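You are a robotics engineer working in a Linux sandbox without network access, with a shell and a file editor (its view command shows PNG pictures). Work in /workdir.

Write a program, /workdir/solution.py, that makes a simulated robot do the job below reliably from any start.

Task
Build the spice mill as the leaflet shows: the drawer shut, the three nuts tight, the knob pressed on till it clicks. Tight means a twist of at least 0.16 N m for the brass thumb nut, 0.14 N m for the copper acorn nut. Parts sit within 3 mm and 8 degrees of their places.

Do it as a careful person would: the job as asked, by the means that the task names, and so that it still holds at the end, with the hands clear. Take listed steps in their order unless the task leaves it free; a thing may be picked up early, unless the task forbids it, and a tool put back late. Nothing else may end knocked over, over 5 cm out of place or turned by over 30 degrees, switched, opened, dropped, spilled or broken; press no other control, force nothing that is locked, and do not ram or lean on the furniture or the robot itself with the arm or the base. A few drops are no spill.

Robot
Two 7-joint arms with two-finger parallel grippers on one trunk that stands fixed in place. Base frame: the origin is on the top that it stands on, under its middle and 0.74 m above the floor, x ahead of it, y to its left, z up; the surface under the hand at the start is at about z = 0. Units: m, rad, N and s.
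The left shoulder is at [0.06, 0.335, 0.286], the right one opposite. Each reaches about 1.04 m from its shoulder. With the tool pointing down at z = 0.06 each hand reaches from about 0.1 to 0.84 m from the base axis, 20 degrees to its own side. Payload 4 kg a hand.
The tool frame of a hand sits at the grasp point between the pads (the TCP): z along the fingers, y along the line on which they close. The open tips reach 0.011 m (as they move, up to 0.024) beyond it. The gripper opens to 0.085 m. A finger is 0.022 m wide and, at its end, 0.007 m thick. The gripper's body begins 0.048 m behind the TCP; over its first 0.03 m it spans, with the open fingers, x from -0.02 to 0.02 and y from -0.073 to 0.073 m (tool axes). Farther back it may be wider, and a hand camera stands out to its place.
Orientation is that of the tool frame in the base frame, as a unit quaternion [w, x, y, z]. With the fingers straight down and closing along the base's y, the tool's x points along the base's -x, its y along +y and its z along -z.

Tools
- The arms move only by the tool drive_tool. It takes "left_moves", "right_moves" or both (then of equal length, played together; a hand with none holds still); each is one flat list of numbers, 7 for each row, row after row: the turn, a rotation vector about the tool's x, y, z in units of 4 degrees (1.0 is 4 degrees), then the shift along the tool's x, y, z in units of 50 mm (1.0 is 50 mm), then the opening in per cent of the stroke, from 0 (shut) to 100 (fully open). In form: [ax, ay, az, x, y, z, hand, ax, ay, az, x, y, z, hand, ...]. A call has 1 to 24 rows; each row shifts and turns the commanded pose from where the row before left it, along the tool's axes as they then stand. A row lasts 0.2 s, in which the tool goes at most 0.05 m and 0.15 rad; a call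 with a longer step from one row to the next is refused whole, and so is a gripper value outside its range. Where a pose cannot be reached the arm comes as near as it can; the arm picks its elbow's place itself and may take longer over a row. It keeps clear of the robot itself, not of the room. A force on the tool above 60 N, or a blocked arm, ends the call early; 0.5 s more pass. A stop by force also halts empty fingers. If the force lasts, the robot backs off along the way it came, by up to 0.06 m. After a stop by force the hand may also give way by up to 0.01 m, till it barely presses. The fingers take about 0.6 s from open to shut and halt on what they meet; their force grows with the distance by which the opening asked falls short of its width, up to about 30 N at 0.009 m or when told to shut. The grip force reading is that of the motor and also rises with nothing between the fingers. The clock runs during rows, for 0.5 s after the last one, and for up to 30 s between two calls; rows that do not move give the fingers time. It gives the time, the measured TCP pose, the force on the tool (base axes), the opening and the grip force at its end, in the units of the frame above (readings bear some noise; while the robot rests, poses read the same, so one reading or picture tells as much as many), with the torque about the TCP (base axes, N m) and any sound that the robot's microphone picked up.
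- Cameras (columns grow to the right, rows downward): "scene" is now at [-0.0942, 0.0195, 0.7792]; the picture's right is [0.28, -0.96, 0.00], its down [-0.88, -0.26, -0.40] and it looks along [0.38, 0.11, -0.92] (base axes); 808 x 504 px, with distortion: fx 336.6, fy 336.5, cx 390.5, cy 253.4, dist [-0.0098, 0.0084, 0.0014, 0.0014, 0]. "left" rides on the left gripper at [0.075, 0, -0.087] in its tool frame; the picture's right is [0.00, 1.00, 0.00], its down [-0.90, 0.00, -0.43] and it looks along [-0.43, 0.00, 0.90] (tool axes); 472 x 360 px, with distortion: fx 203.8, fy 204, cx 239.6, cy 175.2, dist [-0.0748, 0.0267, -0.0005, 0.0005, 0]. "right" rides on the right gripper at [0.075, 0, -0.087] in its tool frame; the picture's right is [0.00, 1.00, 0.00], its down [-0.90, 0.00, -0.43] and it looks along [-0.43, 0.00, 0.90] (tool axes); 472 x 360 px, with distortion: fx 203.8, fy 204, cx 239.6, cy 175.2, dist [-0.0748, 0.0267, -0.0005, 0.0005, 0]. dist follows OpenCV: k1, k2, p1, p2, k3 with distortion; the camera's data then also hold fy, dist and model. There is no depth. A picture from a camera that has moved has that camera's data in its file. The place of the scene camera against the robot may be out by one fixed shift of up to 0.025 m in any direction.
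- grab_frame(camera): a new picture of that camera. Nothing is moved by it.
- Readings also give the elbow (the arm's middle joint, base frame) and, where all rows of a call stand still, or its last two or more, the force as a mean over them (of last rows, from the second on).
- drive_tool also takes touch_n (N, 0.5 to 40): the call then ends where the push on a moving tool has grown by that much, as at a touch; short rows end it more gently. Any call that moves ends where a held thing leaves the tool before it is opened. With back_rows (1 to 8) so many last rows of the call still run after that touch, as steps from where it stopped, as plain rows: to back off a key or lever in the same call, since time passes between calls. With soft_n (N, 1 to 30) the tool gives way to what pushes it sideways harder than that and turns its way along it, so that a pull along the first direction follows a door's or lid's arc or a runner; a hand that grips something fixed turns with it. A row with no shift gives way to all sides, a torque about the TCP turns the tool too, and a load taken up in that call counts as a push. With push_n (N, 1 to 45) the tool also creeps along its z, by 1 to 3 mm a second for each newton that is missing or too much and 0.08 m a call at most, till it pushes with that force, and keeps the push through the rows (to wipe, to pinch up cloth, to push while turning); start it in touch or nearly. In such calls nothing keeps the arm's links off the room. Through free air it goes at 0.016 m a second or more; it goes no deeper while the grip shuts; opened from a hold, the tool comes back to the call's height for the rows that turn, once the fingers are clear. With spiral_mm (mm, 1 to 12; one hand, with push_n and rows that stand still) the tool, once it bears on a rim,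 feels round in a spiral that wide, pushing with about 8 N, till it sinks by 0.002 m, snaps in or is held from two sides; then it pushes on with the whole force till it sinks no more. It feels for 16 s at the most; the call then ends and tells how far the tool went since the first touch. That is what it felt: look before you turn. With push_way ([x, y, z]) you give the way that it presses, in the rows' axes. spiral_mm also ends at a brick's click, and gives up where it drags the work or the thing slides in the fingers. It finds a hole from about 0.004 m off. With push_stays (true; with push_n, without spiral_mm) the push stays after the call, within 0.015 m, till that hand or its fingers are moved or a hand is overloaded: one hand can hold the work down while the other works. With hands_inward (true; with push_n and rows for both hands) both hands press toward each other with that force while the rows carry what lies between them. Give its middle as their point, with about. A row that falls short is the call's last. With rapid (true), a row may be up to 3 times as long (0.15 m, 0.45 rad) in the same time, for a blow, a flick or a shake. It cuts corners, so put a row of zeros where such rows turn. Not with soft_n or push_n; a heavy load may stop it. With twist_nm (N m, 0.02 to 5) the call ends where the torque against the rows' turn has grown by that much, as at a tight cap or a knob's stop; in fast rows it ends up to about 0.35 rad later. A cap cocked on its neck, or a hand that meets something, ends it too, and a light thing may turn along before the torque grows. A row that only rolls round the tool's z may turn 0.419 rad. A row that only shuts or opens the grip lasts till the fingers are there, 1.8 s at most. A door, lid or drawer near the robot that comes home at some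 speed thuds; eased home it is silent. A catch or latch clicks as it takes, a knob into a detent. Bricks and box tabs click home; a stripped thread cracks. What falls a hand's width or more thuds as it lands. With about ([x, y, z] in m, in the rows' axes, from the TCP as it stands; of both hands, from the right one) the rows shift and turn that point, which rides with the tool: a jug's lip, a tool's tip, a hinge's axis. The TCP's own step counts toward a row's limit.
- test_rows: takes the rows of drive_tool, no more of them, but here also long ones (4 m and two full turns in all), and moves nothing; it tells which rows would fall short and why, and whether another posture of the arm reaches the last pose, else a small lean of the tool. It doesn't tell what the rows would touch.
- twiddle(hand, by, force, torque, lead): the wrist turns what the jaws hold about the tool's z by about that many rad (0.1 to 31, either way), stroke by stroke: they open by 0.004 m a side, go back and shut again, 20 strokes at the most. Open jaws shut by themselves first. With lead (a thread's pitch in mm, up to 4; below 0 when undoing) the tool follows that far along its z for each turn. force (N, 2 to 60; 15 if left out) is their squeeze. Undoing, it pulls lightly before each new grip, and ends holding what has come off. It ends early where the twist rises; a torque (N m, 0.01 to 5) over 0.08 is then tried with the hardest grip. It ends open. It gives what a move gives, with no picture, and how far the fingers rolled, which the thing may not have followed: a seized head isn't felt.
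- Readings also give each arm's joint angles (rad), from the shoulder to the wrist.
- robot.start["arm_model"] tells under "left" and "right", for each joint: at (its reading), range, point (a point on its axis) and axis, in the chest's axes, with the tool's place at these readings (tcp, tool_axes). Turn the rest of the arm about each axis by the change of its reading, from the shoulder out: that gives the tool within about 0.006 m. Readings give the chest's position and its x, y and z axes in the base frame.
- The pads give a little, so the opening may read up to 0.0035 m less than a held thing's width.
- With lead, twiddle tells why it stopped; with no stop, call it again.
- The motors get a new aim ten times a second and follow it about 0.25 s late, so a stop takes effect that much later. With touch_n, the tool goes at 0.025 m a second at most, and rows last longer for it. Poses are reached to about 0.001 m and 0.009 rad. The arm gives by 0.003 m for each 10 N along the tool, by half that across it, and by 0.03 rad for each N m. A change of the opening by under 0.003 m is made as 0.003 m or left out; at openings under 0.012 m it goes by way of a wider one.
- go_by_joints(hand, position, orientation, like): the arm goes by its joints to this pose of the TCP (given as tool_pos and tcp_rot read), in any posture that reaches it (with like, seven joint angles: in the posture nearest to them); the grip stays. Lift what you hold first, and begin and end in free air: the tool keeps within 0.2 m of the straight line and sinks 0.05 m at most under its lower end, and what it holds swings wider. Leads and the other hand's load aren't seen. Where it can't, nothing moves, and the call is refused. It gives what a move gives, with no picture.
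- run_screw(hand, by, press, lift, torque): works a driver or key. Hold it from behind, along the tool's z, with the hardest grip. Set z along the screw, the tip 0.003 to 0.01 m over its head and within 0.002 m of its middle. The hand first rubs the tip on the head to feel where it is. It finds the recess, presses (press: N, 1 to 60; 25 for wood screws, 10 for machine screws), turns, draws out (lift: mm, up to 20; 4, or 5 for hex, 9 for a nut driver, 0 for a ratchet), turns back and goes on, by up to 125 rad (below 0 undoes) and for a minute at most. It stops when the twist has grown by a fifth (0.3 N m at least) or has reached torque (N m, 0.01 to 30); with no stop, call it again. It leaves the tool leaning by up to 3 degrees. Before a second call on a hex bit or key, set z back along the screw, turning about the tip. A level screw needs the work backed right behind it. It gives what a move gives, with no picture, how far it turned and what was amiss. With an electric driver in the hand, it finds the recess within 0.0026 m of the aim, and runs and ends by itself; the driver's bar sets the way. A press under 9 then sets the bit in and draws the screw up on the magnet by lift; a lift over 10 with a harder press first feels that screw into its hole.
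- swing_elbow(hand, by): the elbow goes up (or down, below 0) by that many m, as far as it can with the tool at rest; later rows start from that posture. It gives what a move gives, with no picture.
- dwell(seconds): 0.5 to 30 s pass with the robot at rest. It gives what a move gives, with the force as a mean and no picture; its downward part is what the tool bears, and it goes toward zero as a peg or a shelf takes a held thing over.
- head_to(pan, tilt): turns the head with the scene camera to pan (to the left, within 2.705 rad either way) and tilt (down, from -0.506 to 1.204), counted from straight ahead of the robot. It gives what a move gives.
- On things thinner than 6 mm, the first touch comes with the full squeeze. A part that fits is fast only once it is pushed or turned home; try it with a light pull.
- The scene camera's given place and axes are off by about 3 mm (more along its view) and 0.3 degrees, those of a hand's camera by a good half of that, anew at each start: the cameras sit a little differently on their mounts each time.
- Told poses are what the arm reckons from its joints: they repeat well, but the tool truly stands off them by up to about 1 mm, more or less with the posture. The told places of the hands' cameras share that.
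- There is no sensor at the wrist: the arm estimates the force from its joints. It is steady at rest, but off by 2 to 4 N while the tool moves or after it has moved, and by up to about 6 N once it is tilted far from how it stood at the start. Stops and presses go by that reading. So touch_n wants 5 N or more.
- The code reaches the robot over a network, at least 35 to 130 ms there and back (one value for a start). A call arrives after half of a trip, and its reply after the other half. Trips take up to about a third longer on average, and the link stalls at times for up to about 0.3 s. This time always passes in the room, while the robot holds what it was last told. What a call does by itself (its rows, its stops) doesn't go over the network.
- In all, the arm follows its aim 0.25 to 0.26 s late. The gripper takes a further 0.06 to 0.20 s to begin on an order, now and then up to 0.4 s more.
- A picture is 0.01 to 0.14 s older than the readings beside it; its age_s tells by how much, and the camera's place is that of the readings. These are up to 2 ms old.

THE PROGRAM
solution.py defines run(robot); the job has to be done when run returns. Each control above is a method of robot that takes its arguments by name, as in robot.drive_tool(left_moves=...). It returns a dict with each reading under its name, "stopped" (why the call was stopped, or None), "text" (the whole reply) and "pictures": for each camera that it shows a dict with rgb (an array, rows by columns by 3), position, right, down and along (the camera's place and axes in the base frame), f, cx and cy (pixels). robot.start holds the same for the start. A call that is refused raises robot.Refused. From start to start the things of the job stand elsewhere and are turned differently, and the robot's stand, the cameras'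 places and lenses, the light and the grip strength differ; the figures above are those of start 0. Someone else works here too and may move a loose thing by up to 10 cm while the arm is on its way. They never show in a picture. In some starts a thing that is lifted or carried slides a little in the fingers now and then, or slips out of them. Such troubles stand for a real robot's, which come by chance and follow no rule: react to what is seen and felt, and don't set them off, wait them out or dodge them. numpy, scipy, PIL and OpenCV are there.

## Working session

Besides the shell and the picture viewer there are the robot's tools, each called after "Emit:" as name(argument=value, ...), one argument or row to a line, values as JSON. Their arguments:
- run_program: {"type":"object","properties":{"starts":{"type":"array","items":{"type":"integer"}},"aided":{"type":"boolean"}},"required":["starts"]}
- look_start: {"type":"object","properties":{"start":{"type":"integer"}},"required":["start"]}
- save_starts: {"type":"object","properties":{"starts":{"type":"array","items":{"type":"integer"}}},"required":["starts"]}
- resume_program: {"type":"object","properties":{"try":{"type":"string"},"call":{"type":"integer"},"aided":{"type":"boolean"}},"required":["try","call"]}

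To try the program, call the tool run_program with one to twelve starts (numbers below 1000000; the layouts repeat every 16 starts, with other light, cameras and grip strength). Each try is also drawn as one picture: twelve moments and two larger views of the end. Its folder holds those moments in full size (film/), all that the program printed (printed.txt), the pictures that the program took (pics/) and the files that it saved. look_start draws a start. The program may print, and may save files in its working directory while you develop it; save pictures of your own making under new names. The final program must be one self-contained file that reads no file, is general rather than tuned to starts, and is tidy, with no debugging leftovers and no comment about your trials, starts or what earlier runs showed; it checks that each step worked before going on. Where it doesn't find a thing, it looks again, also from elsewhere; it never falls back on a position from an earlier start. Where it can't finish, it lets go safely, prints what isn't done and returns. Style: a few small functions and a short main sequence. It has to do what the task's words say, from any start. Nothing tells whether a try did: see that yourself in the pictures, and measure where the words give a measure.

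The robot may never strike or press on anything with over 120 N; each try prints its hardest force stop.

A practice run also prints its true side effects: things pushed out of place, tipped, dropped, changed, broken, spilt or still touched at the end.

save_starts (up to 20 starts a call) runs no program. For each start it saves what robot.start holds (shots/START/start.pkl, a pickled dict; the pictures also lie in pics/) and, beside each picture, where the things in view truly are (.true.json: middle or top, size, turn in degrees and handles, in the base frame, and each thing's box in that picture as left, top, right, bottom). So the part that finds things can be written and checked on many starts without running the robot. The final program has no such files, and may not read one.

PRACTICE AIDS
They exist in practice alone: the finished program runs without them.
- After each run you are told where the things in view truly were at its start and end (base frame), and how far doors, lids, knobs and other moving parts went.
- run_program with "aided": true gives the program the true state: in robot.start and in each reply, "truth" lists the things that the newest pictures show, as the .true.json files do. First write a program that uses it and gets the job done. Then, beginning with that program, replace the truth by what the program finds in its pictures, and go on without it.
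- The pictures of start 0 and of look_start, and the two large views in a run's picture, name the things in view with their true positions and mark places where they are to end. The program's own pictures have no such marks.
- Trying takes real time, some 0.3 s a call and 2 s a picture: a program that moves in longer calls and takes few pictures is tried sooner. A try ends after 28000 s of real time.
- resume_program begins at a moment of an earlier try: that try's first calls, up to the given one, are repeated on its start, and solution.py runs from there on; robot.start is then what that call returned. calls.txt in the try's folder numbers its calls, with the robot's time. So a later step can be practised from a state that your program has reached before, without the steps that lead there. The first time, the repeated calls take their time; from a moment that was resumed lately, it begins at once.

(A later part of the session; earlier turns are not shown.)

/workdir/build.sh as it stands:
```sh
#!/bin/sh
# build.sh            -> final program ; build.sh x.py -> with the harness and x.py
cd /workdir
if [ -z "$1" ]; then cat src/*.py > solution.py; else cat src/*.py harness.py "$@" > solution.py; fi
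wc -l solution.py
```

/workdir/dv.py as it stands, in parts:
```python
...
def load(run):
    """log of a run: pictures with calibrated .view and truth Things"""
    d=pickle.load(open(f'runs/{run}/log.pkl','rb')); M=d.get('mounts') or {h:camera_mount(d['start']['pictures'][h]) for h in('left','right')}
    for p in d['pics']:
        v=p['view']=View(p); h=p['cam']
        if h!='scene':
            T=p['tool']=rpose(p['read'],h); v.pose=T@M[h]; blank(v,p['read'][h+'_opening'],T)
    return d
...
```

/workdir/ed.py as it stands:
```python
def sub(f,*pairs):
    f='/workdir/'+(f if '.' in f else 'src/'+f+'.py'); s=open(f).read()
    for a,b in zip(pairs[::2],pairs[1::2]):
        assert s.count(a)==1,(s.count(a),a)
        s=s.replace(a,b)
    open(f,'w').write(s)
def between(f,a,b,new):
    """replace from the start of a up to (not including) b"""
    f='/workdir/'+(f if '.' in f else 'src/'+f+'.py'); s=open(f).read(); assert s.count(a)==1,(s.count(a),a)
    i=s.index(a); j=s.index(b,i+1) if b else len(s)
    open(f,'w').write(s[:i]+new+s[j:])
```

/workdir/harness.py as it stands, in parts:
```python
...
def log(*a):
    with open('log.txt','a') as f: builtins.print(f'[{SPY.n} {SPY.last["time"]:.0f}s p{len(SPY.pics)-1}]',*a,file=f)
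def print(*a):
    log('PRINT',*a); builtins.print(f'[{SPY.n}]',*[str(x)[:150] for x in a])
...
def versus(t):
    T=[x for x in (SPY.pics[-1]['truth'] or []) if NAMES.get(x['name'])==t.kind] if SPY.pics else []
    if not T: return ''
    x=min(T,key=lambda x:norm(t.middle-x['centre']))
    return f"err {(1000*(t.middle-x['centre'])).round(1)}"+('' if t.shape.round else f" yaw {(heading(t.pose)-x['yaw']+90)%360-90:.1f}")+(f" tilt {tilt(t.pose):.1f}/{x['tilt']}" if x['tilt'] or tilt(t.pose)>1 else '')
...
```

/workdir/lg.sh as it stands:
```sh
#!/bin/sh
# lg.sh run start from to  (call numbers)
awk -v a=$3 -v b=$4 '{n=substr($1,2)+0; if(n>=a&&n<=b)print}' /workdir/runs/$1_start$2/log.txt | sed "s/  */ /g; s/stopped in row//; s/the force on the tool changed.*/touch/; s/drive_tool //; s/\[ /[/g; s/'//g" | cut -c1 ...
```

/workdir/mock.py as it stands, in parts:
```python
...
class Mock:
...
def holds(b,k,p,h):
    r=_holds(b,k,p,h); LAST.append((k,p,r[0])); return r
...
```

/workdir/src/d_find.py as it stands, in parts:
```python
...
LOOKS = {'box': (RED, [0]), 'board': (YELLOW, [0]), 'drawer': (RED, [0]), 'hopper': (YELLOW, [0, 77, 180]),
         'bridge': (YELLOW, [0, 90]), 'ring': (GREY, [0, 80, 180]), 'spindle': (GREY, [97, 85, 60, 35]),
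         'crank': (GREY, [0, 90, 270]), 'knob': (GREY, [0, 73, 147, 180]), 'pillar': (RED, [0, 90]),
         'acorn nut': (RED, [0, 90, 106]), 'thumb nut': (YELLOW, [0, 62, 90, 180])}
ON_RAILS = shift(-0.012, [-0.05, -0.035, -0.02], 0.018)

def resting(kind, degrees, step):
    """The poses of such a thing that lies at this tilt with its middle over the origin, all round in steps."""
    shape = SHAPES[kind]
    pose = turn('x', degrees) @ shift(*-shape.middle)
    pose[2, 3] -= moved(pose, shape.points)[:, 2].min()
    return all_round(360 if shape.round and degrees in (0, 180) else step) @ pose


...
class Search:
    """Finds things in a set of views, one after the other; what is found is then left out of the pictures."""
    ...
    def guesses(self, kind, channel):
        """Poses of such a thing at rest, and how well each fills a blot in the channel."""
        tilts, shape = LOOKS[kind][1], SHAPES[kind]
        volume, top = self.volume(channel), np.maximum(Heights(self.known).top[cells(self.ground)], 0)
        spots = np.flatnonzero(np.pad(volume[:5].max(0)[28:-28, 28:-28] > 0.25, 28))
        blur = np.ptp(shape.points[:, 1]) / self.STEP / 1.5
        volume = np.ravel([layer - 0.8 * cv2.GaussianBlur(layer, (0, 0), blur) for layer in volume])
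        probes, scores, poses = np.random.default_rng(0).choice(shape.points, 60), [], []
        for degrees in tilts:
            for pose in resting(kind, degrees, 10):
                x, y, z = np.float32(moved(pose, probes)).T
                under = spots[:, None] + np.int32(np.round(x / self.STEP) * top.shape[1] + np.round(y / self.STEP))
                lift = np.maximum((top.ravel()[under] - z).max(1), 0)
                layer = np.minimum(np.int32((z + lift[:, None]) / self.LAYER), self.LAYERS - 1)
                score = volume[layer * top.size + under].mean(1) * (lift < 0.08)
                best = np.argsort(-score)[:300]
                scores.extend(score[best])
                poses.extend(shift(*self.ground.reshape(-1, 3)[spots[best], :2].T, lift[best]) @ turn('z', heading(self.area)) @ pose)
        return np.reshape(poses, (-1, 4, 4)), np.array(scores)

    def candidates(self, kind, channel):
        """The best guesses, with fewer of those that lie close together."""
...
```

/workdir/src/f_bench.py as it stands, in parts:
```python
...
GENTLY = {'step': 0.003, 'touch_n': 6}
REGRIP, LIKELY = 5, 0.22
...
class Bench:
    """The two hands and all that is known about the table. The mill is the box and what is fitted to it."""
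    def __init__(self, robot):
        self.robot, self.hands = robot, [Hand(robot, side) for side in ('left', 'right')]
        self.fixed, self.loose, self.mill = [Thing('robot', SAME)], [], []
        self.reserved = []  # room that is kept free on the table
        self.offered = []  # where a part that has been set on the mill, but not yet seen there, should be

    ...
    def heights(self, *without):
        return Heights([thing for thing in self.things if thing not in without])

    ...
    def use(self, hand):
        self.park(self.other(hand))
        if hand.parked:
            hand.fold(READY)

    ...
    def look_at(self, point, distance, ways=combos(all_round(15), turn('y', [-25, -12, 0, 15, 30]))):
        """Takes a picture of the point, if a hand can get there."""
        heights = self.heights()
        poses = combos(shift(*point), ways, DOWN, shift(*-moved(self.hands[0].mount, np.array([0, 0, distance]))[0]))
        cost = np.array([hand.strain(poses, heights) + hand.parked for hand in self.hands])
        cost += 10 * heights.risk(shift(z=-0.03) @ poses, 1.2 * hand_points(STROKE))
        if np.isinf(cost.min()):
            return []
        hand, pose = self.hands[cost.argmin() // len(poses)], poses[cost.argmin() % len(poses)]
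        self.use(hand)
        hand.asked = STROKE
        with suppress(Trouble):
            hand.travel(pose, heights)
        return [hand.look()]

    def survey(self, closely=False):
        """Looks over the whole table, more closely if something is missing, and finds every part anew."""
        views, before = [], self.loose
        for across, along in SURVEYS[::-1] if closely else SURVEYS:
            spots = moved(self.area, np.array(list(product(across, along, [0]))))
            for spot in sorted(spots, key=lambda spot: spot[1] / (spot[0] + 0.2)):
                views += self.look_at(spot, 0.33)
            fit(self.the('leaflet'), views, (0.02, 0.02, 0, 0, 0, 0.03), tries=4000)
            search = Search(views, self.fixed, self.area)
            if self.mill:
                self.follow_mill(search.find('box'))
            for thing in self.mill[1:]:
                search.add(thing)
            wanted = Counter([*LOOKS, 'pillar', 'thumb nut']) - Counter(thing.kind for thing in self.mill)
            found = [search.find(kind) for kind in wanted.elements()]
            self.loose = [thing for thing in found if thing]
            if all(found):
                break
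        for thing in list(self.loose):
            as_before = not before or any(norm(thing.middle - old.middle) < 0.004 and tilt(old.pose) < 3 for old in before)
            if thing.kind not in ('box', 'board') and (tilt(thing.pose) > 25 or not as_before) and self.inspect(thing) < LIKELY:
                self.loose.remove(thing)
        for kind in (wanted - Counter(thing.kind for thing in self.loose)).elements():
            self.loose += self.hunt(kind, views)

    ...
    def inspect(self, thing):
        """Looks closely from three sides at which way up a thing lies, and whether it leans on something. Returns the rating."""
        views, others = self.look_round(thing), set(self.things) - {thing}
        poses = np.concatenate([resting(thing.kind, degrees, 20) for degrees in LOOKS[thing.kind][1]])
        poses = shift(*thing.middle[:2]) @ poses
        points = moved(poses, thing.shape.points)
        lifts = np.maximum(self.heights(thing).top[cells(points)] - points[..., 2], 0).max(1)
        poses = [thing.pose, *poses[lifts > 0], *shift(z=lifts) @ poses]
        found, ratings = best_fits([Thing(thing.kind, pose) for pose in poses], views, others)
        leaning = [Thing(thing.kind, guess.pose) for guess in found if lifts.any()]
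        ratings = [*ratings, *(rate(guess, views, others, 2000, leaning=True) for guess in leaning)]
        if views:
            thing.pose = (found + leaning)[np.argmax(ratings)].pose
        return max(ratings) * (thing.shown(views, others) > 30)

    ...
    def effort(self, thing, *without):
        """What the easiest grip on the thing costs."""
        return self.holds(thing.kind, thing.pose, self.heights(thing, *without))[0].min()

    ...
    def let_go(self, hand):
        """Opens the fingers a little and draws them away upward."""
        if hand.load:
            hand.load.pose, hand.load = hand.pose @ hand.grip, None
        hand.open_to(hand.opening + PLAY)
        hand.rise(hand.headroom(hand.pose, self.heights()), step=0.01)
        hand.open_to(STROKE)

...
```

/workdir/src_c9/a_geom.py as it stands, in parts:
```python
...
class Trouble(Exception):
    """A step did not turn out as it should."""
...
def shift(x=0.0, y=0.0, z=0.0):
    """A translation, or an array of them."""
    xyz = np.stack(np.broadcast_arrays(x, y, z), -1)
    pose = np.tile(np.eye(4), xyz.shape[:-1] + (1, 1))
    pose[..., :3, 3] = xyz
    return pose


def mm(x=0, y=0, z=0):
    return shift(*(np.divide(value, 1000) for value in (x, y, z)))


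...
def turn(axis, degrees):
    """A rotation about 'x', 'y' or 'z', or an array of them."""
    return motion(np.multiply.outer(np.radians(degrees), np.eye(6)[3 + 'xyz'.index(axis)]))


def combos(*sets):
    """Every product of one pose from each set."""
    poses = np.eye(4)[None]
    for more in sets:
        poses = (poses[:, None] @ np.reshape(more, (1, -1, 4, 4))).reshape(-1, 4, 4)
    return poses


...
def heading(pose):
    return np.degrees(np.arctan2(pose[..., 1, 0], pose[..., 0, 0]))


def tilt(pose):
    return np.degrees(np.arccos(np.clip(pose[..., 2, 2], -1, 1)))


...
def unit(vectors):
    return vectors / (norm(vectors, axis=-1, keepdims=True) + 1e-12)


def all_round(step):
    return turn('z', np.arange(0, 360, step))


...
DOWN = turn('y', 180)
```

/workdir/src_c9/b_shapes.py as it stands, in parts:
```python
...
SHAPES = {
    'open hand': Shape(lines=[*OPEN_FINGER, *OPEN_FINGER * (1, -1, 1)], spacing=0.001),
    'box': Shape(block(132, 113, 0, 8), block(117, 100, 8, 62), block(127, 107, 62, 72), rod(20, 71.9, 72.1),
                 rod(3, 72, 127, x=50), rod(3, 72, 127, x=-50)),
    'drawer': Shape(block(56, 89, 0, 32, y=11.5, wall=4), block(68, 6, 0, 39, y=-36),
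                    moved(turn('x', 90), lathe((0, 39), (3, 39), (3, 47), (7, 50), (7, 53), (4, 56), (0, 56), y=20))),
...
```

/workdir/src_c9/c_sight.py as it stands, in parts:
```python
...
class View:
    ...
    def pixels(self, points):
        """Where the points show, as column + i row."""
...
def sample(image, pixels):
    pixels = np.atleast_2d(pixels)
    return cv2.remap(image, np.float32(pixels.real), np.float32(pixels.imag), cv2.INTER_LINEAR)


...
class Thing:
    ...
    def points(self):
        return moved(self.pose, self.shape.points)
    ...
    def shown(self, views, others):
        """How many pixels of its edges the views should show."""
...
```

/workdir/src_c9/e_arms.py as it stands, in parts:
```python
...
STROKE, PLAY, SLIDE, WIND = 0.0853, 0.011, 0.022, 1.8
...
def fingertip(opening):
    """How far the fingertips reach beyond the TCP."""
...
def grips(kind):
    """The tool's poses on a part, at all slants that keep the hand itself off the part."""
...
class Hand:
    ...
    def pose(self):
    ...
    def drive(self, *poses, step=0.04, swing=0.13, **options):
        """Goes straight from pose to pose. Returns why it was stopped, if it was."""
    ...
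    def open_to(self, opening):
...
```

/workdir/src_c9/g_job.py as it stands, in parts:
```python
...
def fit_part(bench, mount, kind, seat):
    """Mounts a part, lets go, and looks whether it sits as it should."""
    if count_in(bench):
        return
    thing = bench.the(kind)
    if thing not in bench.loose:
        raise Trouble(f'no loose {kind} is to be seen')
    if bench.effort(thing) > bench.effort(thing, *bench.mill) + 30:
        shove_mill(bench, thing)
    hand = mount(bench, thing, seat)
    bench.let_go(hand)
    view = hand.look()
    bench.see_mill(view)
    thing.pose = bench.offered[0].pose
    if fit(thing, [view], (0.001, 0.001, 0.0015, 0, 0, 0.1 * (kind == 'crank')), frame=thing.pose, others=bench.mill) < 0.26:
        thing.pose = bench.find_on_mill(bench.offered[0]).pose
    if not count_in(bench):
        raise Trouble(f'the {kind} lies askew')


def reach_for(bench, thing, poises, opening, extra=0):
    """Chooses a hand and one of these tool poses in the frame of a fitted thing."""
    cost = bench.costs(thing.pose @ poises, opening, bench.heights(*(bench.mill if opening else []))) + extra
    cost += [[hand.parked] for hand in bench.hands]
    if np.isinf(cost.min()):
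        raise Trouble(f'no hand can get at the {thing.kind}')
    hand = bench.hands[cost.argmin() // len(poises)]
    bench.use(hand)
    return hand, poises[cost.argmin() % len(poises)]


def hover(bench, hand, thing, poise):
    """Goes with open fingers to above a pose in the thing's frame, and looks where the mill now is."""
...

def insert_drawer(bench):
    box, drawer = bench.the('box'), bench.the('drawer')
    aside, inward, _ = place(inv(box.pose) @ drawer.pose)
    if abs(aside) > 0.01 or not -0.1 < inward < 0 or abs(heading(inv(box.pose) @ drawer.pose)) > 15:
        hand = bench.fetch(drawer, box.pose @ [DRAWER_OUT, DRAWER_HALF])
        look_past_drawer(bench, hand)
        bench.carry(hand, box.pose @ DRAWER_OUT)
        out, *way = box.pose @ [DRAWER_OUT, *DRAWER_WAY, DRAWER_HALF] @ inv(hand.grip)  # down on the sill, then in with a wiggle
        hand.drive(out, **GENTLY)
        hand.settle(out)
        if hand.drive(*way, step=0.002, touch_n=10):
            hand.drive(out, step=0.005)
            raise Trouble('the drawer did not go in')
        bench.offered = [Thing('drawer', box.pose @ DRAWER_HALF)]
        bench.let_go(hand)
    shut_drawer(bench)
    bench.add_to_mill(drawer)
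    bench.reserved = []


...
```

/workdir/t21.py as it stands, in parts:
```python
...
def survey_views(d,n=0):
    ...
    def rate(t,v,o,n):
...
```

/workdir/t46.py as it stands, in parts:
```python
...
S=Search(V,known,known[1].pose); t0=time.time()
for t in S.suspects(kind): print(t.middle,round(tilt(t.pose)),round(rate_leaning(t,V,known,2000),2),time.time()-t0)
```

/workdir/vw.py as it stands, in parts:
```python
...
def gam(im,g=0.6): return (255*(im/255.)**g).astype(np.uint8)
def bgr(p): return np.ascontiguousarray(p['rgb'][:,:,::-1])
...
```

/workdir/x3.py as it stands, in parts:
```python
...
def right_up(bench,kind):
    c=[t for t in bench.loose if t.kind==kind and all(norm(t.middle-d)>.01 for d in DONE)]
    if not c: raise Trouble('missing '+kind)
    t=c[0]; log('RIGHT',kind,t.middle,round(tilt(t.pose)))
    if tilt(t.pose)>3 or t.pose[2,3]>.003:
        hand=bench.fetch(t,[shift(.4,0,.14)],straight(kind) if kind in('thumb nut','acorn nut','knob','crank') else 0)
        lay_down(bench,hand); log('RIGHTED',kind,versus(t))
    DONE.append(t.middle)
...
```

```bash
cd /workdir && python - <<'EOF'
from ed import *
sub('f_bench',"max(ratings) * (thing.shown(views, others) > 30)","max(ratings) * (thing.shown(views, others) / (thing.shown(views, []) + 10)) ** 0.25")
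sub('g_job',"""    if bench.effort(thing) > bench.effort(thing, *bench.mill) + 30:
""","""    if thing.tipped and kind in ('bridge', 'crank'):
        push_over(bench, thing)
    if bench.effort(thing) > bench.effort(thing, *bench.mill) + 30:
""","def insert_drawer(bench):",'''def push_over(bench, thing):
    """Tips a flat part that has fallen on its edge back on to its underside."""
    way = unit(thing.pose[:3, 2] * (-1, -1, 0))
    start = shift(*(thing.middle - 0.03 * way)[:2], thing.points[:, 2].max() - 0.007) @ turn('z', heading(thing.pose))
    hand, poise = reach_for(bench, thing, inv(thing.pose) @ combos(start, all_round(90), DOWN, shift(z=-fingertip(0))), 0)
    hover(bench, hand, thing, poise)
    hand.open_to(0)
    hand.drive(thing.pose @ poise, shift(*0.028 * way) @ thing.pose @ poise, **GENTLY)
    bench.let_go(hand)
    if bench.inspect(thing) < LIKELY or thing.tipped:
        raise Trouble(f'the {thing.kind} does not lie flat')


def insert_drawer(bench):''')
EOF
time python t31.py nil.py
```

```text
Still running in the background as job /tmp/bash_jobs.1000/1f8b6a9b2354 (pid 12901).
```

```bash
cd /workdir && cat mock.py; cat rs.py
```

```text
import dv
from dv import *
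import traceback
HH={}
class Mock:
    class Refused(Exception): pass
    def __init__(s,n):
        s.start=pickle.load(open(f'shots/{n}/start.pkl','rb')); s.T={h:rpose(s.start,h) for h in('left','right')}; HH.update({h:Hand(s,h) for h in('left','right')}); s.w={'left':.0853,'right':.0853}; s.width=0; s.t=0
        T={}
        for m in(n,n+16):
          for c in('scene','left','right'):
            for t in json.load(open(f'shots/{m}/pics/000_{c}.true.json'))['things']:
                if not any(k[0]==t['name'] and norm(np.subtract(k[1],t['centre']))<.02 for k in T): T[t['name'],tuple(t['centre'])]=t
        s.things=[tthing(t) for t in T.values()]
        for r in SURV:
            if int(r[9:])==n: s.things=[Thing(*a) for a in pickle.load(open(f'runs/{r}/T.pkl','rb'))]
        for t in s.things:
            if t.shape.round: t.pose=rolled_level(t.pose)
    def rep(s,stopped=None):
        d=dict(stopped=stopped,text='heard: snap' if getattr(s,'pn',0)==22 else '',time=s.t)
        for h,T in s.T.items(): d[h+'_tool_pos']=place(T); d[h+'_tcp_rot']=np.roll(Rotation.from_matrix(T[:3,:3]).as_quat(),1); d[h+'_opening']=s.w[h]; d[h+'_ft_force']=[0,0,0]; d[h+'_joint angles']=[0]*6+[HH[h].sign*HH[h].joints(T)[5]]
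        return d
    def drive_tool(s,**k):
        s.pn=k.get('push_n')
        for h in s.T:
            for r in np.reshape(k.get(h+'_moves',[]),(-1,7)):
                s.T[h]=s.T[h]@motion(np.r_[r[3:6]*.05,np.radians(r[:3]*4)]); s.t+=.2
                if r[6]>0: s.w[h]=r[6]*.000853
                elif s.w[h]>s.width+.005: s.w[h]=s.width
                if k.get('push_n')==4: s.T[h][2,3]-=.0004
        s.t+=.6; return s.rep(k.get("twist_nm"))
    def go_by_joints(s,hand,position,orientation,like):
        s.T[hand]=rpose({'a_tool_pos':position,'a_tcp_rot':orientation},'a'); s.t+=6; return s.rep()
    def twiddle(s,hand,**k): s.w[hand]=.03; s.t+=50; return {**s.rep('rose to the torque'),'fingers rolled':30}
dv.align=lambda *a,**k:(SAME,.4)
dv.see_drawer=lambda *a:0; Thing.shown=lambda *a:999
Hand.look=lambda s:None
dv.find_leaflet=lambda v:[t for t in R.things if t.kind=='leaflet'][0]
def survey(b,*a):
    if not b.loose and not b.mill: b.loose=[t for t in R.things if t.kind!='leaflet']
Bench.inspect=lambda *a:0; Bench.survey=survey; dv.STEPS[1]=('s',survey); dv.find_front=lambda *a:0; Hand.clicked=0
_pick=Bench.pick
def pick(b,t,c,tools):
    R.width=grips(t.kind).widths[c.argmin()%c.shape[1]]; h=_pick(b,t,c,tools); print(f"{t.kind[:4]}:{h.side[0]}{c.min():.0f}"+(f"/{180-tilt(h.pose):.0f}°" if tilt(h.pose)<179 else ''),end=' ',flush=True); return h
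Bench.pick=pick
_lg=Bench.let_go
def lg(b,h,*a): R.width=0; return _lg(b,h,*a)
Bench.let_go=lg
_holds=Bench.holds; LAST=[]
def holds(b,k,p,h):
    r=_holds(b,k,p,h); LAST.append((k,p,r[0])); return r
Bench.holds=holds
def attempt(b,name,step,*a):
    try: LAST.clear(); step(b,*a); return True
    except Trouble as e:
        print('!!',name,e); k=LAST[-1][0]; L=[l for l in LAST if l[0]==k]; G=grips(k).poses; sl=np.round(np.degrees(np.arctan2(-G[:,0,2],-G[:,2,2]))).astype(int)
        for l in L[:3]: print('    ',place(l[1]).round(3),round(float(tilt(l[1]))),[sorted(set(sl[np.isfinite(c)].tolist())) for c in l[2]])
        raise SystemError
dv.attempt=attempt
for n in map(int,sys.argv[1:] if __name__=="__main__" else []):
    R=Mock(n); t0=time.time(); print(n,len(R.things),end=': ')
    try: run(R)
    except SystemError: pass
    except Exception: print(traceback.format_exc()[-500:]); break
    print(f'sim {R.t:.0f} cpu {time.time()-t0:.0f}',flush=True)
"""rs.py RUNDIR 'first step' nsteps [attempts] : solution.py that resumes at that step"""
import sys,pickle,os
d=pickle.load(open(f'runs/{sys.argv[1]}/log.pkl','rb')); n,things,hands=d['marks'][sys.argv[2]]
open('x1.py','w').write(f'''
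MOUNTS={ {h:m.tolist() for h,m in d['mounts'].items()} }
def camera_mount(p): return np.array(MOUNTS[p])
_init2=Bench.__init__
def init2(self,robot):
    robot.start=dict(robot.start,pictures={{'left':'left','right':'right'}}); SPY.n={n}
    _init2(self,robot); self.fixed=[]
    for k,p,g in {things}: getattr(self,g).append(Thing(k,np.array(p)))
    for h,s in zip(self.hands,{[tuple(map(float,h)) for h in hands]}): h.parked,h.home,h.asked=bool(s[0]),s[1],s[2]
Bench.__init__=init2
i=[s[0] for s in STEPS].index({sys.argv[2]!r}); STEPS=STEPS[i:i+{sys.argv[3]}]
''')
os.system('./build.sh x1.py')
if len(sys.argv)>4:
    s=open('solution.py').read().replace('for again in range(7)',f'for again in range({sys.argv[4]})'); open('solution.py','w').write(s)
print('call',n)
```

```bash
cd /workdir && grep -h "PRINT.*slipped" runs/0{28,29,30,31,32,33,34}_*/log.txt | sed 's/.*: the //' | sort | uniq -c; ls -d runs/0{28,29,30,31,32,33,34}_* | wc -l; grep -h "PRINT" runs/0{33,34}_*/log.txt | sed 's/.*PRINT //' | sort | uniq -c | sort -rn | cut -c1-120
```

```text
      3 acorn nut slipped out of the fingers
      3 box slipped out of the fingers
      3 bridge slipped out of the fingers
      2 drawer slipped out of the fingers
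      1 hopper slipped out of the fingers
      5 pillar slipped out of the fingers
      2 ring slipped out of the fingers
      2 spindle slipped out of the fingers
      1 thumb nut slipped out of the fingers
49
      7 drawer in and shut: no drawer is to be seen
      7 bridge on: the bridge cannot be gripped where it lies
      4 acorn nut on: no acorn nut is to be seen
      3 drawer in and shut: the drawer is no longer where it was
      3 acorn nut on: the acorn nut slipped out of the fingers
      2 drawer in and shut: the drawer did not go in
      1 spindle in: the spindle is no longer where it was
      1 spindle in: the left arm was held up on its way
      1 spindle in: the fingers did not close on the spindle
      1 second pillar on: the pillar slipped out of the fingers
      1 knob on: the knob is not on the mill
      1 hopper on: the hopper slipped out of the fingers
      1 hopper on: the hopper is no longer where it was
      1 hopper on: no hopper is to be seen
      1 first pillar on: the pillar slipped out of the fingers
      1 drawer in and shut: the mill is no longer where it was
      1 drawer in and shut: the fingers met something on their way to the drawer
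      1 drawer in and shut: the drawer slipped out of the fingers
      1 drawer in and shut: the drawer is not in the box
      1 bridge on: the bridge slipped out of the fingers
      1 box stood ready: the spindle slipped out of the fingers
      1 box stood ready: the crank is no longer where it was
      1 box stood ready: the box slipped out of the fingers
      1 Not done: drawer in and shut, spindle in, burr ring in, hopper on, first pillar on, second pillar on, bridge on,
      1 Not done: bridge on
      1 Not done: acorn nut on, acorn nut tight, crank along the box, knob on, knob clicked home, crank still along the grep: runs/030_*/log.txt: No such file or directory
grep: runs/031_*/log.txt: No such file or directory
```

```bash
cat /tmp/bash_jobs.1000/1f8b6a9b2354/stdout /tmp/bash_jobs.1000/1f8b6a9b2354/stderr
```

```text
97 | surveys, | 14 | bad: | 026_start19_2 ['drawer none'] | 026_start24_1 ['knob 529'] | 026_start29_2 ['knob none'] | 032_start35_0 ['crank 156'] | 032_start46_0 ['hopper 218', 'spindle 230', 'crank 72', 'knob 375', 'acorn nut 304', 'thumb nut 189'] | 032_start46_1 ['ring none'] | 032_start51_1 ['spindle 9'] | 032_start56_0 ['spindle 8'] | 033_start46_0 ['spindle 314', 'knob 376', 'acorn nut 216', 'thumb nut none'] | 033_start47_0 ['crank 260'] | 033_start56_1 ['bridge 253'] | 034_start49_0 ['crank 113'] | 034_start53_0 ['knob 9'] | 034_start62_0 ['crank 109']

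real	19m34.524s
user	38m1.240s
sys	0m7.460s
```

```bash
cd /workdir && python - <<'EOF'
from ed import *
sub('d_find',"        tilts, shape = LOOKS[kind][1], SHAPES[kind]\n","        tilts, shape = [0] if kind in FLAT and channel != self.ODD else LOOKS[kind][1], SHAPES[kind]\n",
"ON_RAILS =","FLAT = ('bridge', 'crank')  # on its edge such a part looks like any line, so it is sought that way only when missing\nON_RAILS =")
between('g_job','def push_over','def insert_drawer','''def lay_flat(bench, thing):
    """Takes a flat part that has fallen on its edge by the top, and leans it over till it falls on its underside."""
    under = -thing.pose[:2, 2]
    edge = shift(*thing.pose[:2, 3], thing.points[:, 2].min()) @ turn('z', np.degrees(np.arctan2(under[0], -under[1])))
    hand, poise = reach_for(bench, thing, combos(inv(thing.pose) @ edge @ mm(0, 4, 13), all_round(180), DOWN, shift(z=-fingertip(0))), 0.02)
    hover(bench, hand, thing, poise)
    hand.open_to(0.02)
    hand.drive(thing.pose @ poise, **GENTLY)
    hand.open_to(0)
    hand.drive(*edge @ turn('x', [10, 20, 30, 40]) @ inv(edge) @ hand.pose, touch_n=10)
    hand.open_to(0.014)
    hand.drive(hand.pose @ shift(z=-0.03), step=0.004)
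    bench.let_go(hand)
    if bench.inspect(thing) < LIKELY or thing.tipped:
        raise Trouble(f'the {thing.kind} does not lie flat')


''')
sub('g_job',"""    if thing.tipped and kind in ('bridge', 'crank'):
        push_over(bench, thing)""","""    if thing.tipped and kind in FLAT:
        lay_flat(bench, thing)""",
"bench.heights(*(bench.mill if opening else []))) + extra","bench.heights(*([thing, *bench.mill] if opening else []))) + extra")
EOF
time python t31.py nil.py 026_start19_2 026_start24_1 026_start29_2 032_start35_0 032_start46_0 032_start46_1 033_start46_0 033_start47_0 033_start56_1 034_start49_0 034_start53_0 034_start62_0; grep -E "survey|find_bear" runs/03[23]_start46/log.txt | cut -c1-150 | head
```

```text
12 | surveys, | 8 | bad: | 026_start19_2 ['drawer none'] | 026_start24_1 ['knob 529'] | 026_start29_2 ['knob none'] | 032_start46_0 ['hopper 218', 'spindle 230', 'crank none', 'knob 375', 'acorn nut 304', 'thumb nut 189'] | 032_start46_1 ['ring none'] | 033_start46_0 ['spindle 314', 'knob 376', 'acorn nut 216', 'thumb nut none'] | 034_start53_0 ['knob 9'] | 034_start62_0 ['crank none']
runs/032_start46/log.txt:[39 66s p7]    survey leaflet 0.51 moved [ 25.6 -12.8   0. ] 0.2 
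runs/032_start46/log.txt:[124 249s p22]    survey leaflet 0.40 moved [-1.   2.3  0. ] 0.2 
runs/032_start46/log.txt:[139 309s p25]   survey 13
runs/032_start46/log.txt:[508 836s p60]    survey leaflet 0.46 moved [0.6 1.  0. ] 0.3 
runs/032_start46/log.txt:[589 1010s p75]    survey leaflet 0.42 moved [-0.5 -0.3  0. ] 0.1 
runs/032_start46/log.txt:[624 1111s p81]   survey 14
runs/032_start46/log.txt:[880 1445s p94]    survey leaflet 0.48 moved [ 0.3 -0.3  0. ] 0.0 
runs/032_start46/log.txt:[894 1488s p97]   survey 14
runs/033_start46/log.txt:[37 64s p7]    survey leaflet 0.52 moved [ 24.7 -12.6   0. ] 0.3 
runs/033_start46/log.txt:[120 240s p22]    survey leaflet 0.45 moved [-0.1  1.3  0. ] 0.3 
real	2m21.037s
user	4m34.427s
sys	0m1.214s
```

```bash
cd /workdir && python - <<'EOF'
from ed import *
sub('x3.py',"    if tilt(t.pose)>3 or t.pose[2,3]>.003:\n","    if t.tipped and kind in FLAT: lay_flat(bench,t); log('RIGHTED',kind,versus(t))\n    elif tilt(t.pose)>3 or t.pose[2,3]>.003:\n")
EOF
cat > rd.sh <<'EOF'
# rd.sh START "kinds"
python rs.py 038_start$1 'acorn nut' 1; sed -i '$d' x1.py; cat x3.py x1.py > x4.py
echo "STEPS=[('s',Bench.survey)]+[(k,attempt2,k) for k in [$2]]" >> x4.py; ./build.sh x4.py
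EOF
sh rd.sh 64 "'crank','thumb nut','thumb nut','knob'"
```

```text
1743 solution.py
call 500
1783 solution.py
```

Emit:
resume_program(
  try="038_start64",
  call=500,
  aided=true,
)

```text
start 64: the program ran to its end; ended at 1256 s after 168 calls; force stops 0; side effects: none; picture: runs/039_start64/film.png
truly, at the start (base frame, m): wooden mill box middle [0.382, 0.169, 0.064], turned 175.0 degrees; small wooden drawer middle [0.221, 0.357, 0.02], turned 176.0 degrees; steel burr spindle middle [0.068, -0.123, 0.01], turned 100.0 degrees; iron burr ring middle [0.35, 0.447, 0.011], turned -83.0 degrees; brass hopper middle [0.245, 0.482, 0.019], turned 17.0 degrees; brass bridge bar middle [0.295, 0.012, 0.022], turned -101.0 degrees; copper pillar middle [0.183, 0.258, 0.02], turned -112.0 degrees; copper pillar middle [0.402, 0.309, 0.02], turned -139.0 degrees; steel crank middle [0.218, -0.18, 0.012], turned -147.0 degrees; brass thumb nut middle [0.072, 0.231, 0.008], turned 101.0 degrees; brass thumb nut middle [0.21, -0.035, 0.008], turned -53.0 degrees; copper acorn nut middle [0.265, 0.182, 0.012], turned 17.0 degrees; black crank knob middle [0.179, 0.202, 0.016], turned -153.0 degrees; wooden parts board middle [0.34, -0.01, 0.011], turned -101.0 degrees; leaflet middle [0.607, 0.212, 0.133], turned -89.0 degrees
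truly, at the end (base frame, m): wooden mill box middle [0.382, 0.169, 0.064], turned 175.0 degrees; small wooden drawer middle [0.221, 0.357, 0.02], turned 176.0 degrees; steel burr spindle middle [0.068, -0.123, 0.01], turned 100.0 degrees; iron burr ring middle [0.349, 0.425, 0.011], turned -80.0 degrees; brass hopper middle [0.245, 0.482, 0.019], turned 17.0 degrees; brass bridge bar middle [0.351, 0.005, 0.022], turned -96.0 degrees; copper pillar middle [0.199, 0.239, 0.02], turned -84.0 degrees; copper pillar middle [0.401, 0.269, 0.02], turned -142.0 degrees; steel crank middle [0.212, -0.129, 0.009], turned -95.0 degrees; brass thumb nut middle [0.143, 0.208, 0.008], turned 17.0 degrees; brass thumb nut middle [0.134, -0.036, 0.008], turned -122.0 degrees; copper acorn nut middle [0.274, 0.17, 0.012], turned 23.0 degrees; black crank knob middle [0.246, 0.149, 0.016], turned -127.0 degrees; wooden parts board middle [0.34, -0.01, 0.011], turned -101.0 degrees
[668] CRASH l',lambda b,r,v:(rt(),versus(b.mill[0])))
                                                    ~~~~~~^^^
IndexError: list index out of range
```

```bash
cd /workdir && sed -i "s/(rt(),versus(b.mill\[0\]))/(rt(),*map(versus,b.mill[:1]))/" harness.py && grep -E "inspect|hunt" runs/039_start64/log.txt | sed 's/  */ /g' | cut -c1-120; sh rd.sh 64 "'crank','thumb nut','thumb nut','knob'"
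```

```text
[618 1154s p25] inspect spindle tilt 96 r 0.35 err [-0.8 0.5 0.1] tilt 96.4/97
[631 1175s p28] inspect crank tilt 90 r 0.24 err [-0.5 -0.2 0.1] yaw 0.4 tilt 90.2/90
[651 1216s p31] inspect knob tilt 147 r 0.48 err [ 0.3 0.6 -0.2] tilt 146.8/147
[664 1249s p34] inspect bridge tilt 2 r 0.40 err [ 0. -0.3 -0.2] yaw -0.3 tilt 2.4/0
[664 1249s p34] inspect bridge tilt 96 r 0.00 err [270.7 -8.1 -20. ] yaw 95.3 tilt 96.2/0
[664 1249s p34] inspect bridge tilt 85 r 0.00 err [111. 160.1 -13.1] yaw 1.7 tilt 84.7/0
[664 1249s p34] hunt bridge ['err [ 0. -0.3 -0.2] yaw -0.3 tilt 2.4/0']
1743 solution.py
call 500
1783 solution.py
```

Emit:
resume_program(
  try="038_start64",
  call=500,
  aided=true,
)

```text
start 64: the program ran to its end; ended at 1567 s after 377 calls; force stops 0; side effects: none; picture: runs/040_start64/film.png
truly, at the start (base frame, m): wooden mill box middle [0.382, 0.169, 0.064], turned 175.0 degrees; small wooden drawer middle [0.221, 0.357, 0.02], turned 176.0 degrees; steel burr spindle middle [0.068, -0.123, 0.01], turned 100.0 degrees; iron burr ring middle [0.35, 0.447, 0.011], turned -83.0 degrees; brass hopper middle [0.245, 0.482, 0.019], turned 17.0 degrees; brass bridge bar middle [0.295, 0.012, 0.022], turned -101.0 degrees; copper pillar middle [0.183, 0.258, 0.02], turned -112.0 degrees; copper pillar middle [0.402, 0.309, 0.02], turned -139.0 degrees; steel crank middle [0.218, -0.18, 0.012], turned -147.0 degrees; brass thumb nut middle [0.072, 0.231, 0.008], turned 101.0 degrees; brass thumb nut middle [0.21, -0.035, 0.008], turned -53.0 degrees; copper acorn nut middle [0.265, 0.182, 0.012], turned 17.0 degrees; black crank knob middle [0.179, 0.202, 0.016], turned -153.0 degrees; wooden parts board middle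 [0.34, -0.01, 0.011], turned -101.0 degrees; leaflet middle [0.607, 0.212, 0.133], turned -89.0 degrees
truly, at the end (base frame, m): wooden mill box middle [0.382, 0.169, 0.064], turned 175.0 degrees; small wooden drawer middle [0.221, 0.357, 0.02], turned 176.0 degrees; steel burr spindle middle [0.068, -0.123, 0.01], turned 100.0 degrees; iron burr ring middle [0.349, 0.425, 0.011], turned -80.0 degrees; brass hopper middle [0.245, 0.482, 0.019], turned 17.0 degrees; brass bridge bar middle [0.351, 0.005, 0.022], turned -96.0 degrees; copper pillar middle [0.199, 0.239, 0.02], turned -84.0 degrees; copper pillar middle [0.401, 0.269, 0.02], turned -142.0 degrees; steel crank middle [0.229, -0.131, 0.012], turned -90.0 degrees; brass thumb nut middle [0.143, 0.208, 0.008], turned 17.0 degrees; brass thumb nut middle [0.134, -0.036, 0.008], turned -122.0 degrees; copper acorn nut middle [0.187, 0.057, 0.012], turned -96.0 degrees; black crank knob middle [0.265, -0.191, 0.016], turned -164.0 degrees
```

```bash
cd /workdir && ./lg.sh 040 64 664 999 140 | grep -v "moved\|see_load\|see_mill"
```

```text
[664 1246s p34] inspect bridge tilt 0 r 0.39 err [0.2 -0.3 -0.2] yaw -0.5
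[664 1246s p34] inspect bridge tilt 96 r 0.00 err [272.6 -7.9 -19.6] yaw 94.2 tilt 95.9/0
[664 1246s p34] inspect bridge tilt 86 r 0.00 err [110.9 159.9 -12.5] yaw 1.6 tilt 85.9/0
[664 1246s p34] hunt bridge [err [0.2 -0.3 -0.2] yaw -0.5]
[664 1246s p34] survey 14
[664 1246s p34] STEP crank
[664 1246s p34] RIGHT crank [0.2115 -0.1293 0.0096] 90
[674 1266s p35] drift right [-0.005, 1.03, -0.806, 1.801, 0.23, 1.08, 0.637]
[679 1272s p35] joints swing_elbow right [0.52, 0.81, 0.049, 1.822, -0.419, 1.166, 1.318]
[692 1297s p38] inspect crank tilt 0 r 0.39 err [0.2 -0.1 -0.1] yaw -0.0
[692 1297s p38] RIGHTED crank err [0.2 -0.1 -0.1] yaw -0.0
[692 1297s p38] STEP thumb nut
[692 1297s p38] RIGHT thumb nut [0.1341 -0.0362 0.0076] 0
[692 1297s p38] STEP thumb nut
[692 1297s p38] RIGHT thumb nut [0.143 0.2075 0.0072] 0
[692 1297s p38] STEP knob
[692 1297s p38] RIGHT knob [0.2466 0.1495 0.0158] 147
[708 1320s p40] pick acorn nut right cost 1.6 tilt 0 w 0.0209 F 31.8 [0.2738 0.1701 0.0476]
[718 1334s p41] right {touch_n: 6} [0.1871, 0.0577, 0.0278] [0.1, -0.4, 0.6] 0.0209  5 (right hand): touch
[718 1334s p41] lower left 0.2 tilt 0
[722 1337s p42] put_down [0.187 0.058 0. ]
[739 1365s p44] pick knob right cost 41.5 tilt 27 w 0.0281 F 32.0 [0.2443 0.1568 0.0423]
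[747 1375s p45] lower left -2.2 tilt 35
[761 1399s p48] inspect knob tilt 71 r 0.50 err [0.3 0.3 -0.3] tilt 71.1/72
[761 1399s p48] put_down [0.1026 0.0569 0.0152]
[774 1423s p50] pick knob right cost 37.5 tilt 4 w 0.0277 F 31.5 [0.0871 0.0562 0.0473]
[777 1430s p50] joints swing_elbow right [1.098, 0.524, 0.55, 2.211, -0.291, 0.449, -1.019]
[784 1436s p51] lower left -2.4 tilt 10
[802 1465s p55] inspect knob tilt 73 r 0.50 err [-0.6 -0.3 -0.3] tilt 72.7/72
[802 1465s p55] put_down [0.4012 -0.2004 0.0152]
[821 1504s p57] pick knob left cost 9.1 tilt 28 w 0.0281 F 31.6 [0.3849 -0.1845 0.045 ]
[830 1513s p58] lower left -3.0 tilt 35
[842 1524s p61] inspect knob tilt 0 r 0.65 err [0.2 0. -0.4]
[842 1524s p61] put_down [0.1424 -0.2195 0.0044]
[855 1539s p63] pick knob left cost 0.0 tilt 0 w 0.0277 F 31.8 [0.1434 -0.2183 0.0537]
[865 1548s p64] lower left -0.1 tilt 0
[869 1552s p65] put_down [0.2651 -0.1911 0. ]
[869 1552s p65] RIGHTED knob err [0.3 0.4 -0.4]
[877 1567s p65] END cpu 141.089793054
```

```bash
cd /workdir && python - <<'EOF'
from ed import *
sub('f_bench',"        views, before = [], self.loose\n","        views, before = [], [thing for thing in self.loose if thing is not self.handled and tilt(thing.pose) < 3]\n",
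"any(norm(thing.middle - old.middle) < 0.004 and tilt(old.pose) < 3 for old in before)","any(norm(thing.middle - old.middle) < 0.004 for old in before)",
"as_before = not before or any","as_before = not self.handled or any",
"        self.reserved = []  # room","        self.handled = None  # the part that a hand last went for\n        self.reserved = []  # room",
"        self.use(hand)\n        hand.open_to(STROKE)\n","        self.use(hand)\n        self.handled = thing\n        hand.open_to(STROKE)\n")
EOF
cat > rd.sh <<'EOF'
# rd.sh START "kinds"
python rs.py 038_start$1 'acorn nut' 1; sed -i '$d' x1.py; cat x3.py x1.py > x4.py
echo "
def sv(b): b.loose=[t for t in b.loose if t.kind not in [$2]]; b.handled=b.loose[0]; b.survey()
STEPS=[('s',sv)]+[(k,attempt2,k) for k in [$2]]" >> x4.py; ./build.sh x4.py
EOF
sh rd.sh 65 "'thumb nut','thumb nut','pillar','pillar'"
```

```text
1745 solution.py
call 539
1787 solution.py
```

Emit:
resume_program(
  try="038_start65",
  call=539,
  aided=true,
)

```text
start 65: the program ran to its end; ended at 2041 s after 511 calls; force stops 0; side effects: none; picture: runs/041_start65/film.png
truly, at the start (base frame, m): wooden mill box middle [0.439, -0.025, 0.064], turned 11.0 degrees; small wooden drawer middle [0.188, -0.008, 0.02], turned -169.0 degrees; steel burr spindle middle [0.251, -0.255, 0.018], turned -72.0 degrees; iron burr ring middle [0.204, 0.158, 0.011], turned -70.0 degrees; brass hopper middle [0.493, 0.146, 0.019], turned 122.0 degrees; brass bridge bar middle [0.405, -0.278, 0.022], turned -87.0 degrees; copper pillar middle [0.296, 0.017, 0.02], turned 94.0 degrees; copper pillar middle [0.336, -0.064, 0.02], turned -116.0 degrees; steel crank middle [0.523, -0.188, 0.012], turned 109.0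 degrees; brass thumb nut middle [0.322, 0.118, 0.008], turned 54.0 degrees; brass thumb nut middle [0.234, -0.232, 0.008], turned 16.0 degrees; black crank knob middle [0.327, -0.158, 0.016], turned 106.0 degrees; wooden parts board middle [0.454, -0.289, 0.011], turned -87.0 degrees; leaflet middle [0.664, -0.086, 0.133], turned -88.0 degrees
truly, at the end (base frame, m): wooden mill box middle [0.439, -0.025, 0.064], turned 11.0 degrees; small wooden drawer middle [0.164, -0.007, 0.02], turned 168.0 degrees; steel burr spindle middle [0.212, -0.289, 0.01], turned 29.0 degrees; iron burr ring middle [0.217, 0.138, 0.011], turned -78.0 degrees; brass hopper middle [0.493, 0.146, 0.019], turned 122.0 degrees; brass bridge bar middle [0.405, -0.246, 0.022], turned -86.0 degrees; copper pillar middle [0.347, 0.009, 0.02], turned 104.0 degrees; copper pillar middle [0.204, -0.042, 0.021], turned -138.0 degrees; steel crank middle [0.485, -0.189, 0.012], turned -175.0 degrees; brass thumb nut middle [0.357, 0.111, 0.01], turned 47.0 degrees; brass thumb nut middle [0.249, -0.288, 0.008], turned -99.0 degrees; black crank knob middle [0.262, -0.22, 0.012], turned 124.0 degrees
[1043] FAILED thumb nut
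[1050] FAILED thumb nut
[1050] FAILED pillar
```

```bash
cd /workdir && ./lg.sh 041 65 0 9999 130 | grep -v "moved\|see_load\|see_mill\|joints\|drift\|touch_n"; sh rd.sh 69 "'bridge'"
```

```text
[539 1009s p-1] STEP s
[654 1251s p24] inspect spindle tilt 97 r 0.34 err [-0.6 0.1 1. ] tilt 97.0/97
[669 1283s p27] inspect knob tilt 72 r 0.53 err [-0.6 -0. 0.8] tilt 72.5/72
[684 1312s p30] inspect pillar tilt 0 r 0.31 err [-0.7 -0.6 0.4]
[699 1341s p32] inspect acorn nut tilt 105 r 0.30 err [1. 0.6 0.2] tilt 105.0/105
[708 1357s p34] inspect thumb nut tilt 180 r 0.49 err [-0.7 0.1 -0.9] tilt 180.0/180
[729 1402s p37] inspect thumb nut tilt 180 r 0.62 err [-1.1 0.3 0.1] tilt 180.0/180
[729 1402s p37] inspect pillar tilt 103 r 0.00 err [377.4 112.4 -12.4] tilt 103.1/0
[742 1438s p40] inspect pillar tilt 76 r 0.06 err [131.6 -13.7 -16.5] tilt 75.8/0
[755 1460s p43] inspect pillar tilt 90 r 0.07 err [88.7 -32.4 61.3] tilt 89.8/0
[755 1460s p43] hunt pillar []
[755 1460s p43] survey 13
[755 1460s p43] STEP thumb nut
[755 1460s p43] RIGHT thumb nut [0.3903 0.0631 0.0071] 180
[778 1506s p45] pick thumb nut right cost 45.3 tilt 60 w 0.0228 F 31.3 [0.385 0.0757 0.0385]
[788 1522s p46] lower left -0.6 tilt 35
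[806 1548s p50] inspect thumb nut tilt 0 r 0.31 err [-0.2 -0.1 -2.1] tilt 0.0/62
[806 1548s p50] put_down [0.3549 0.108 0.0139]
[820 1562s p52] PRINT thumb nut the fingers did not close on the thumb nut
[944 1817s p77] inspect spindle tilt 96 r 0.34 err [-0.6 0.4 0.9] tilt 95.7/97
[960 1850s p80] inspect knob tilt 72 r 0.52 err [-0.7 0.1 0.8] tilt 72.0/72
[976 1882s p82] inspect acorn nut tilt 105 r 0.28 err [0.8 0.5 0.1] tilt 105.2/105
[996 1923s p85] inspect thumb nut tilt 180 r 0.60 err [-1.1 0.4 -0.3] tilt 180.0/180
[1011 1951s p88] inspect thumb nut tilt 61 r 0.35 err [-0.9 0.3 0.1] tilt 61.5/62
[1011 1951s p88] inspect pillar tilt 96 r 0.00 err [167.5 -35. -11.6] tilt 96.3/0
[1024 1984s p91] inspect pillar tilt 90 r 0.06 err [88.2 -33.4 60.1] tilt 89.6/0
[1043 2021s p94] inspect pillar tilt 90 r 0.11 err [70.9 -277.8 -11.1] tilt 89.5/0
[1043 2021s p94] hunt pillar []
[1043 2021s p94] survey 13
[1043 2021s p94] RIGHT thumb nut [0.2479 -0.2876 0.0077] 180
[1043 2021s p94] PRINT thumb nut the thumb nut cannot be gripped where it lies
[1043 2021s p94] PRINT FAILED thumb nut
[1050 2041s p94] STEP thumb nut
[1050 2041s p94] RIGHT thumb nut [0.2479 -0.2876 0.0077] 180
[1050 2041s p94] PRINT thumb nut the thumb nut cannot be gripped where it lies
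[1050 2041s p94] PRINT FAILED thumb nut
[1050 2041s p94] STEP pillar
[1050 2041s p94] RIGHT pillar [0.3473 0.0092 0.0208] 0
[1050 2041s p94] STEP pillar
[1050 2041s p94] PRINT pillar missing pillar
[1050 2041s p94] PRINT FAILED pillar
[1050 2041s p94] END cpu 233.899824031
1745 solution.py
call 461
1787 solution.py
```

```bash
cd /workdir && cat > t50.py <<'EOF'
from dv import *
import mock
R=mock.Mock(2); B=Bench(R); H=B.heights()
for kind in sys.argv[1:]:
  G=grips(kind); sl=np.round(np.degrees(np.arctan2(-G.poses[:,0,2],-G.poses[:,2,2]))).astype(int)
  for deg,lift in [(d,0) for d in LOOKS[kind][1]]+[(20,.003),(85,.003),(100,.003),(120,.003)]:
    c=np.min([B.holds(kind,shift(.4,0,lift)@p,H)[0].min(0) for p in resting(kind,deg,45)],0)
    print(kind,deg,' '.join(f"{sl[i] if G.widths[i]==G.widths[0] else 'E'}#{i}:{c[i]:.0f}" for i in np.flatnonzero(np.isfinite(c)) if G.widths[i]==G.widths[0] and sl[i]>=0))
EOF
python t50.py 'thumb nut'; sed -i 's/rate_leaning(t,V,known,2000)/rate(t,V,known,2000,True)/' t46.py; python t46.py 041_start65 0 pillar; python sp.py 041 65:5 65:48:thumb 65:49:thumb 65:50:thumb
```

```text
thumb nut 0 0#30:0 0#31:0 0#32:1 15#33:1 15#34:1 15#35:2 30#36:2 30#37:3 45#40:4 60#43:5 75#46:7
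thumb nut 62 0#30:5 0#31:5 0#32:6 15#33:2 15#34:7 15#35:3 30#36:2 30#37:2 30#38:3 45#39:1 45#40:1 45#41:2 60#42:1 60#43:1 60#44:2 75#45:1 75#46:2 75#47:2 90#48:3 90#49:3 90#50:4 105#51:4 105#52:4 120#54:6 120#55:6 135#57:7 135#58:7
thumb nut 90 45#41:4 60#42:2 60#43:2 60#44:3 75#45:1 75#46:2 75#47:2 90#48:1 90#49:1 90#50:2 105#51:2 105#52:2 105#53:3 120#54:3 120#55:4 120#56:4 135#58:5 150#61:6
thumb nut 180 135#59:5 150#62:4
thumb nut 20 0#30:1 0#31:1 0#32:2 15#33:0 15#34:1 15#35:1 30#36:1 30#37:1 30#38:2 45#39:2 45#40:2 45#41:3 60#42:3 60#43:4 60#44:4 75#45:5 75#46:5 90#48:6 90#49:6
thumb nut 85 45#39:2 45#40:3 45#41:3 60#42:2 60#43:2 60#44:3 75#45:1 75#46:1 75#47:2 90#48:1 90#49:1 90#50:2 105#51:2 105#52:3 105#53:3 120#54:4 120#55:4 120#56:5 135#57:5 135#58:5 150#60:7 150#61:6
thumb nut 100 60#42:2 60#43:3 60#44:3 75#45:2 75#46:2 75#47:3 90#48:1 90#49:2 90#50:2 105#51:1 105#52:2 105#53:2 120#54:2 120#55:3 120#56:3 135#57:4 135#58:4 135#59:5 150#60:5 150#61:5
thumb nut 120 75#45:3 75#46:3 75#47:4 90#48:2 90#49:2 90#50:3 105#51:2 105#52:2 105#53:3 120#54:1 120#55:2 120#56:2 135#57:2 135#58:2 135#59:3 150#60:4 150#61:4 150#62:5
[(array([0.347, 0.009, 0.02 ]), np.float64(0.0)), (array([ 0.204, -0.042,  0.021]), np.float64(37.0))]
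[0.3473 0.0094 0.0207] 0 0.32 6.881667852401733
[0.7244 0.1214 0.0076] 103 0.08 6.983591318130493
[ 0.485  -0.003   0.0893] 21 0.06 7.106323719024658
```

```bash
cd /workdir && cat > t51.py <<'EOF'
from dv import *
from t21 import survey_views
d=load('041_start65'); I=survey_views(d,0)[:23]; P=[d['pics'][i] for i in I]; V=[p['view'] for p in P]; kind='pillar'
known=[Thing(a,b) for a,b,c in d['pics'][38]['things']]; c=np.array([.204,-.042,.021])
S=Search(V,known,known[1].pose)
ims=[]
for p,v,im in zip(P,V,S.images):
    q=v.pixels(c)
    if sample(v.free,q)[0,0] and len(ims)<8:
        f=4; M=np.float32([[f,0,150-f*q.real],[0,f,150-f*q.imag]])
        ims+= [cv2.warpAffine(gam(bgr(p),.7),M,(300,300)),cv2.warpAffine(np.uint8(255*im[...,[4,4,1]]),M,(300,300))]
cv2.imwrite('v/a.png',np.vstack([np.hstack(ims[::2]),np.hstack(ims[1::2])]))
for tl in([0,90],[0,45,90]):
    LOOKS['pillar']=(RED,tl)
    for ch in (1,4):
        C=list(S.candidates(kind,ch)); print(tl,ch,[(i,round(1000*norm(t.middle-c)),round(tilt(t.pose)),round(rate(t,V,known,500,True),2),round(1000*norm(t.middle-c)),round(tilt(t.pose))) for i,t in enumerate(C) if norm(t.middle-c)<.04])
EOF
python t51.py | sed 's/np.float64//g'
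```

```text
[0, 90] 1 [(13, 9, 0, (0.06), 5, 11), (28, 2, 0, (0.21), 0, 33)]
[0, 90] 4 [(2, 19, 90, (-0.02), 25, 86), (4, 17, 90, (0.02), 18, 75), (6, 30, 90, (-0.0), 30, 85), (10, 19, 90, (-0.01), 21, 105), (16, 15, 90, (-0.01), 15, 92), (21, 31, 90, (-0.01), 33, 95), (22, 20, 90, (0.02), 21, 75), (34, 16, 90, (-0.05), 14, 91)]
[0, 45, 90] 1 [(2, 3, 45, (0.21), 1, 35), (10, 7, 45, (0.22), 0, 34), (18, 3, 45, (0.21), 0, 34), (28, 3, 45, (-0.02), 1, 69), (46, 7, 45, (-0.0), 1, 36)]
[0, 45, 90] 4 [(3, 19, 90, (-0.02), 25, 86), (5, 17, 90, (0.02), 18, 75), (6, 30, 90, (-0.0), 30, 85), (11, 19, 90, (-0.01), 21, 105), (17, 23, 45, (-0.0), 21, 49), (18, 20, 90, (0.02), 21, 75), (32, 14, 90, (-0.02), 16, 99), (33, 31, 90, (-0.01), 33, 95), (43, 15, 90, (-0.01), 15, 92)]
```

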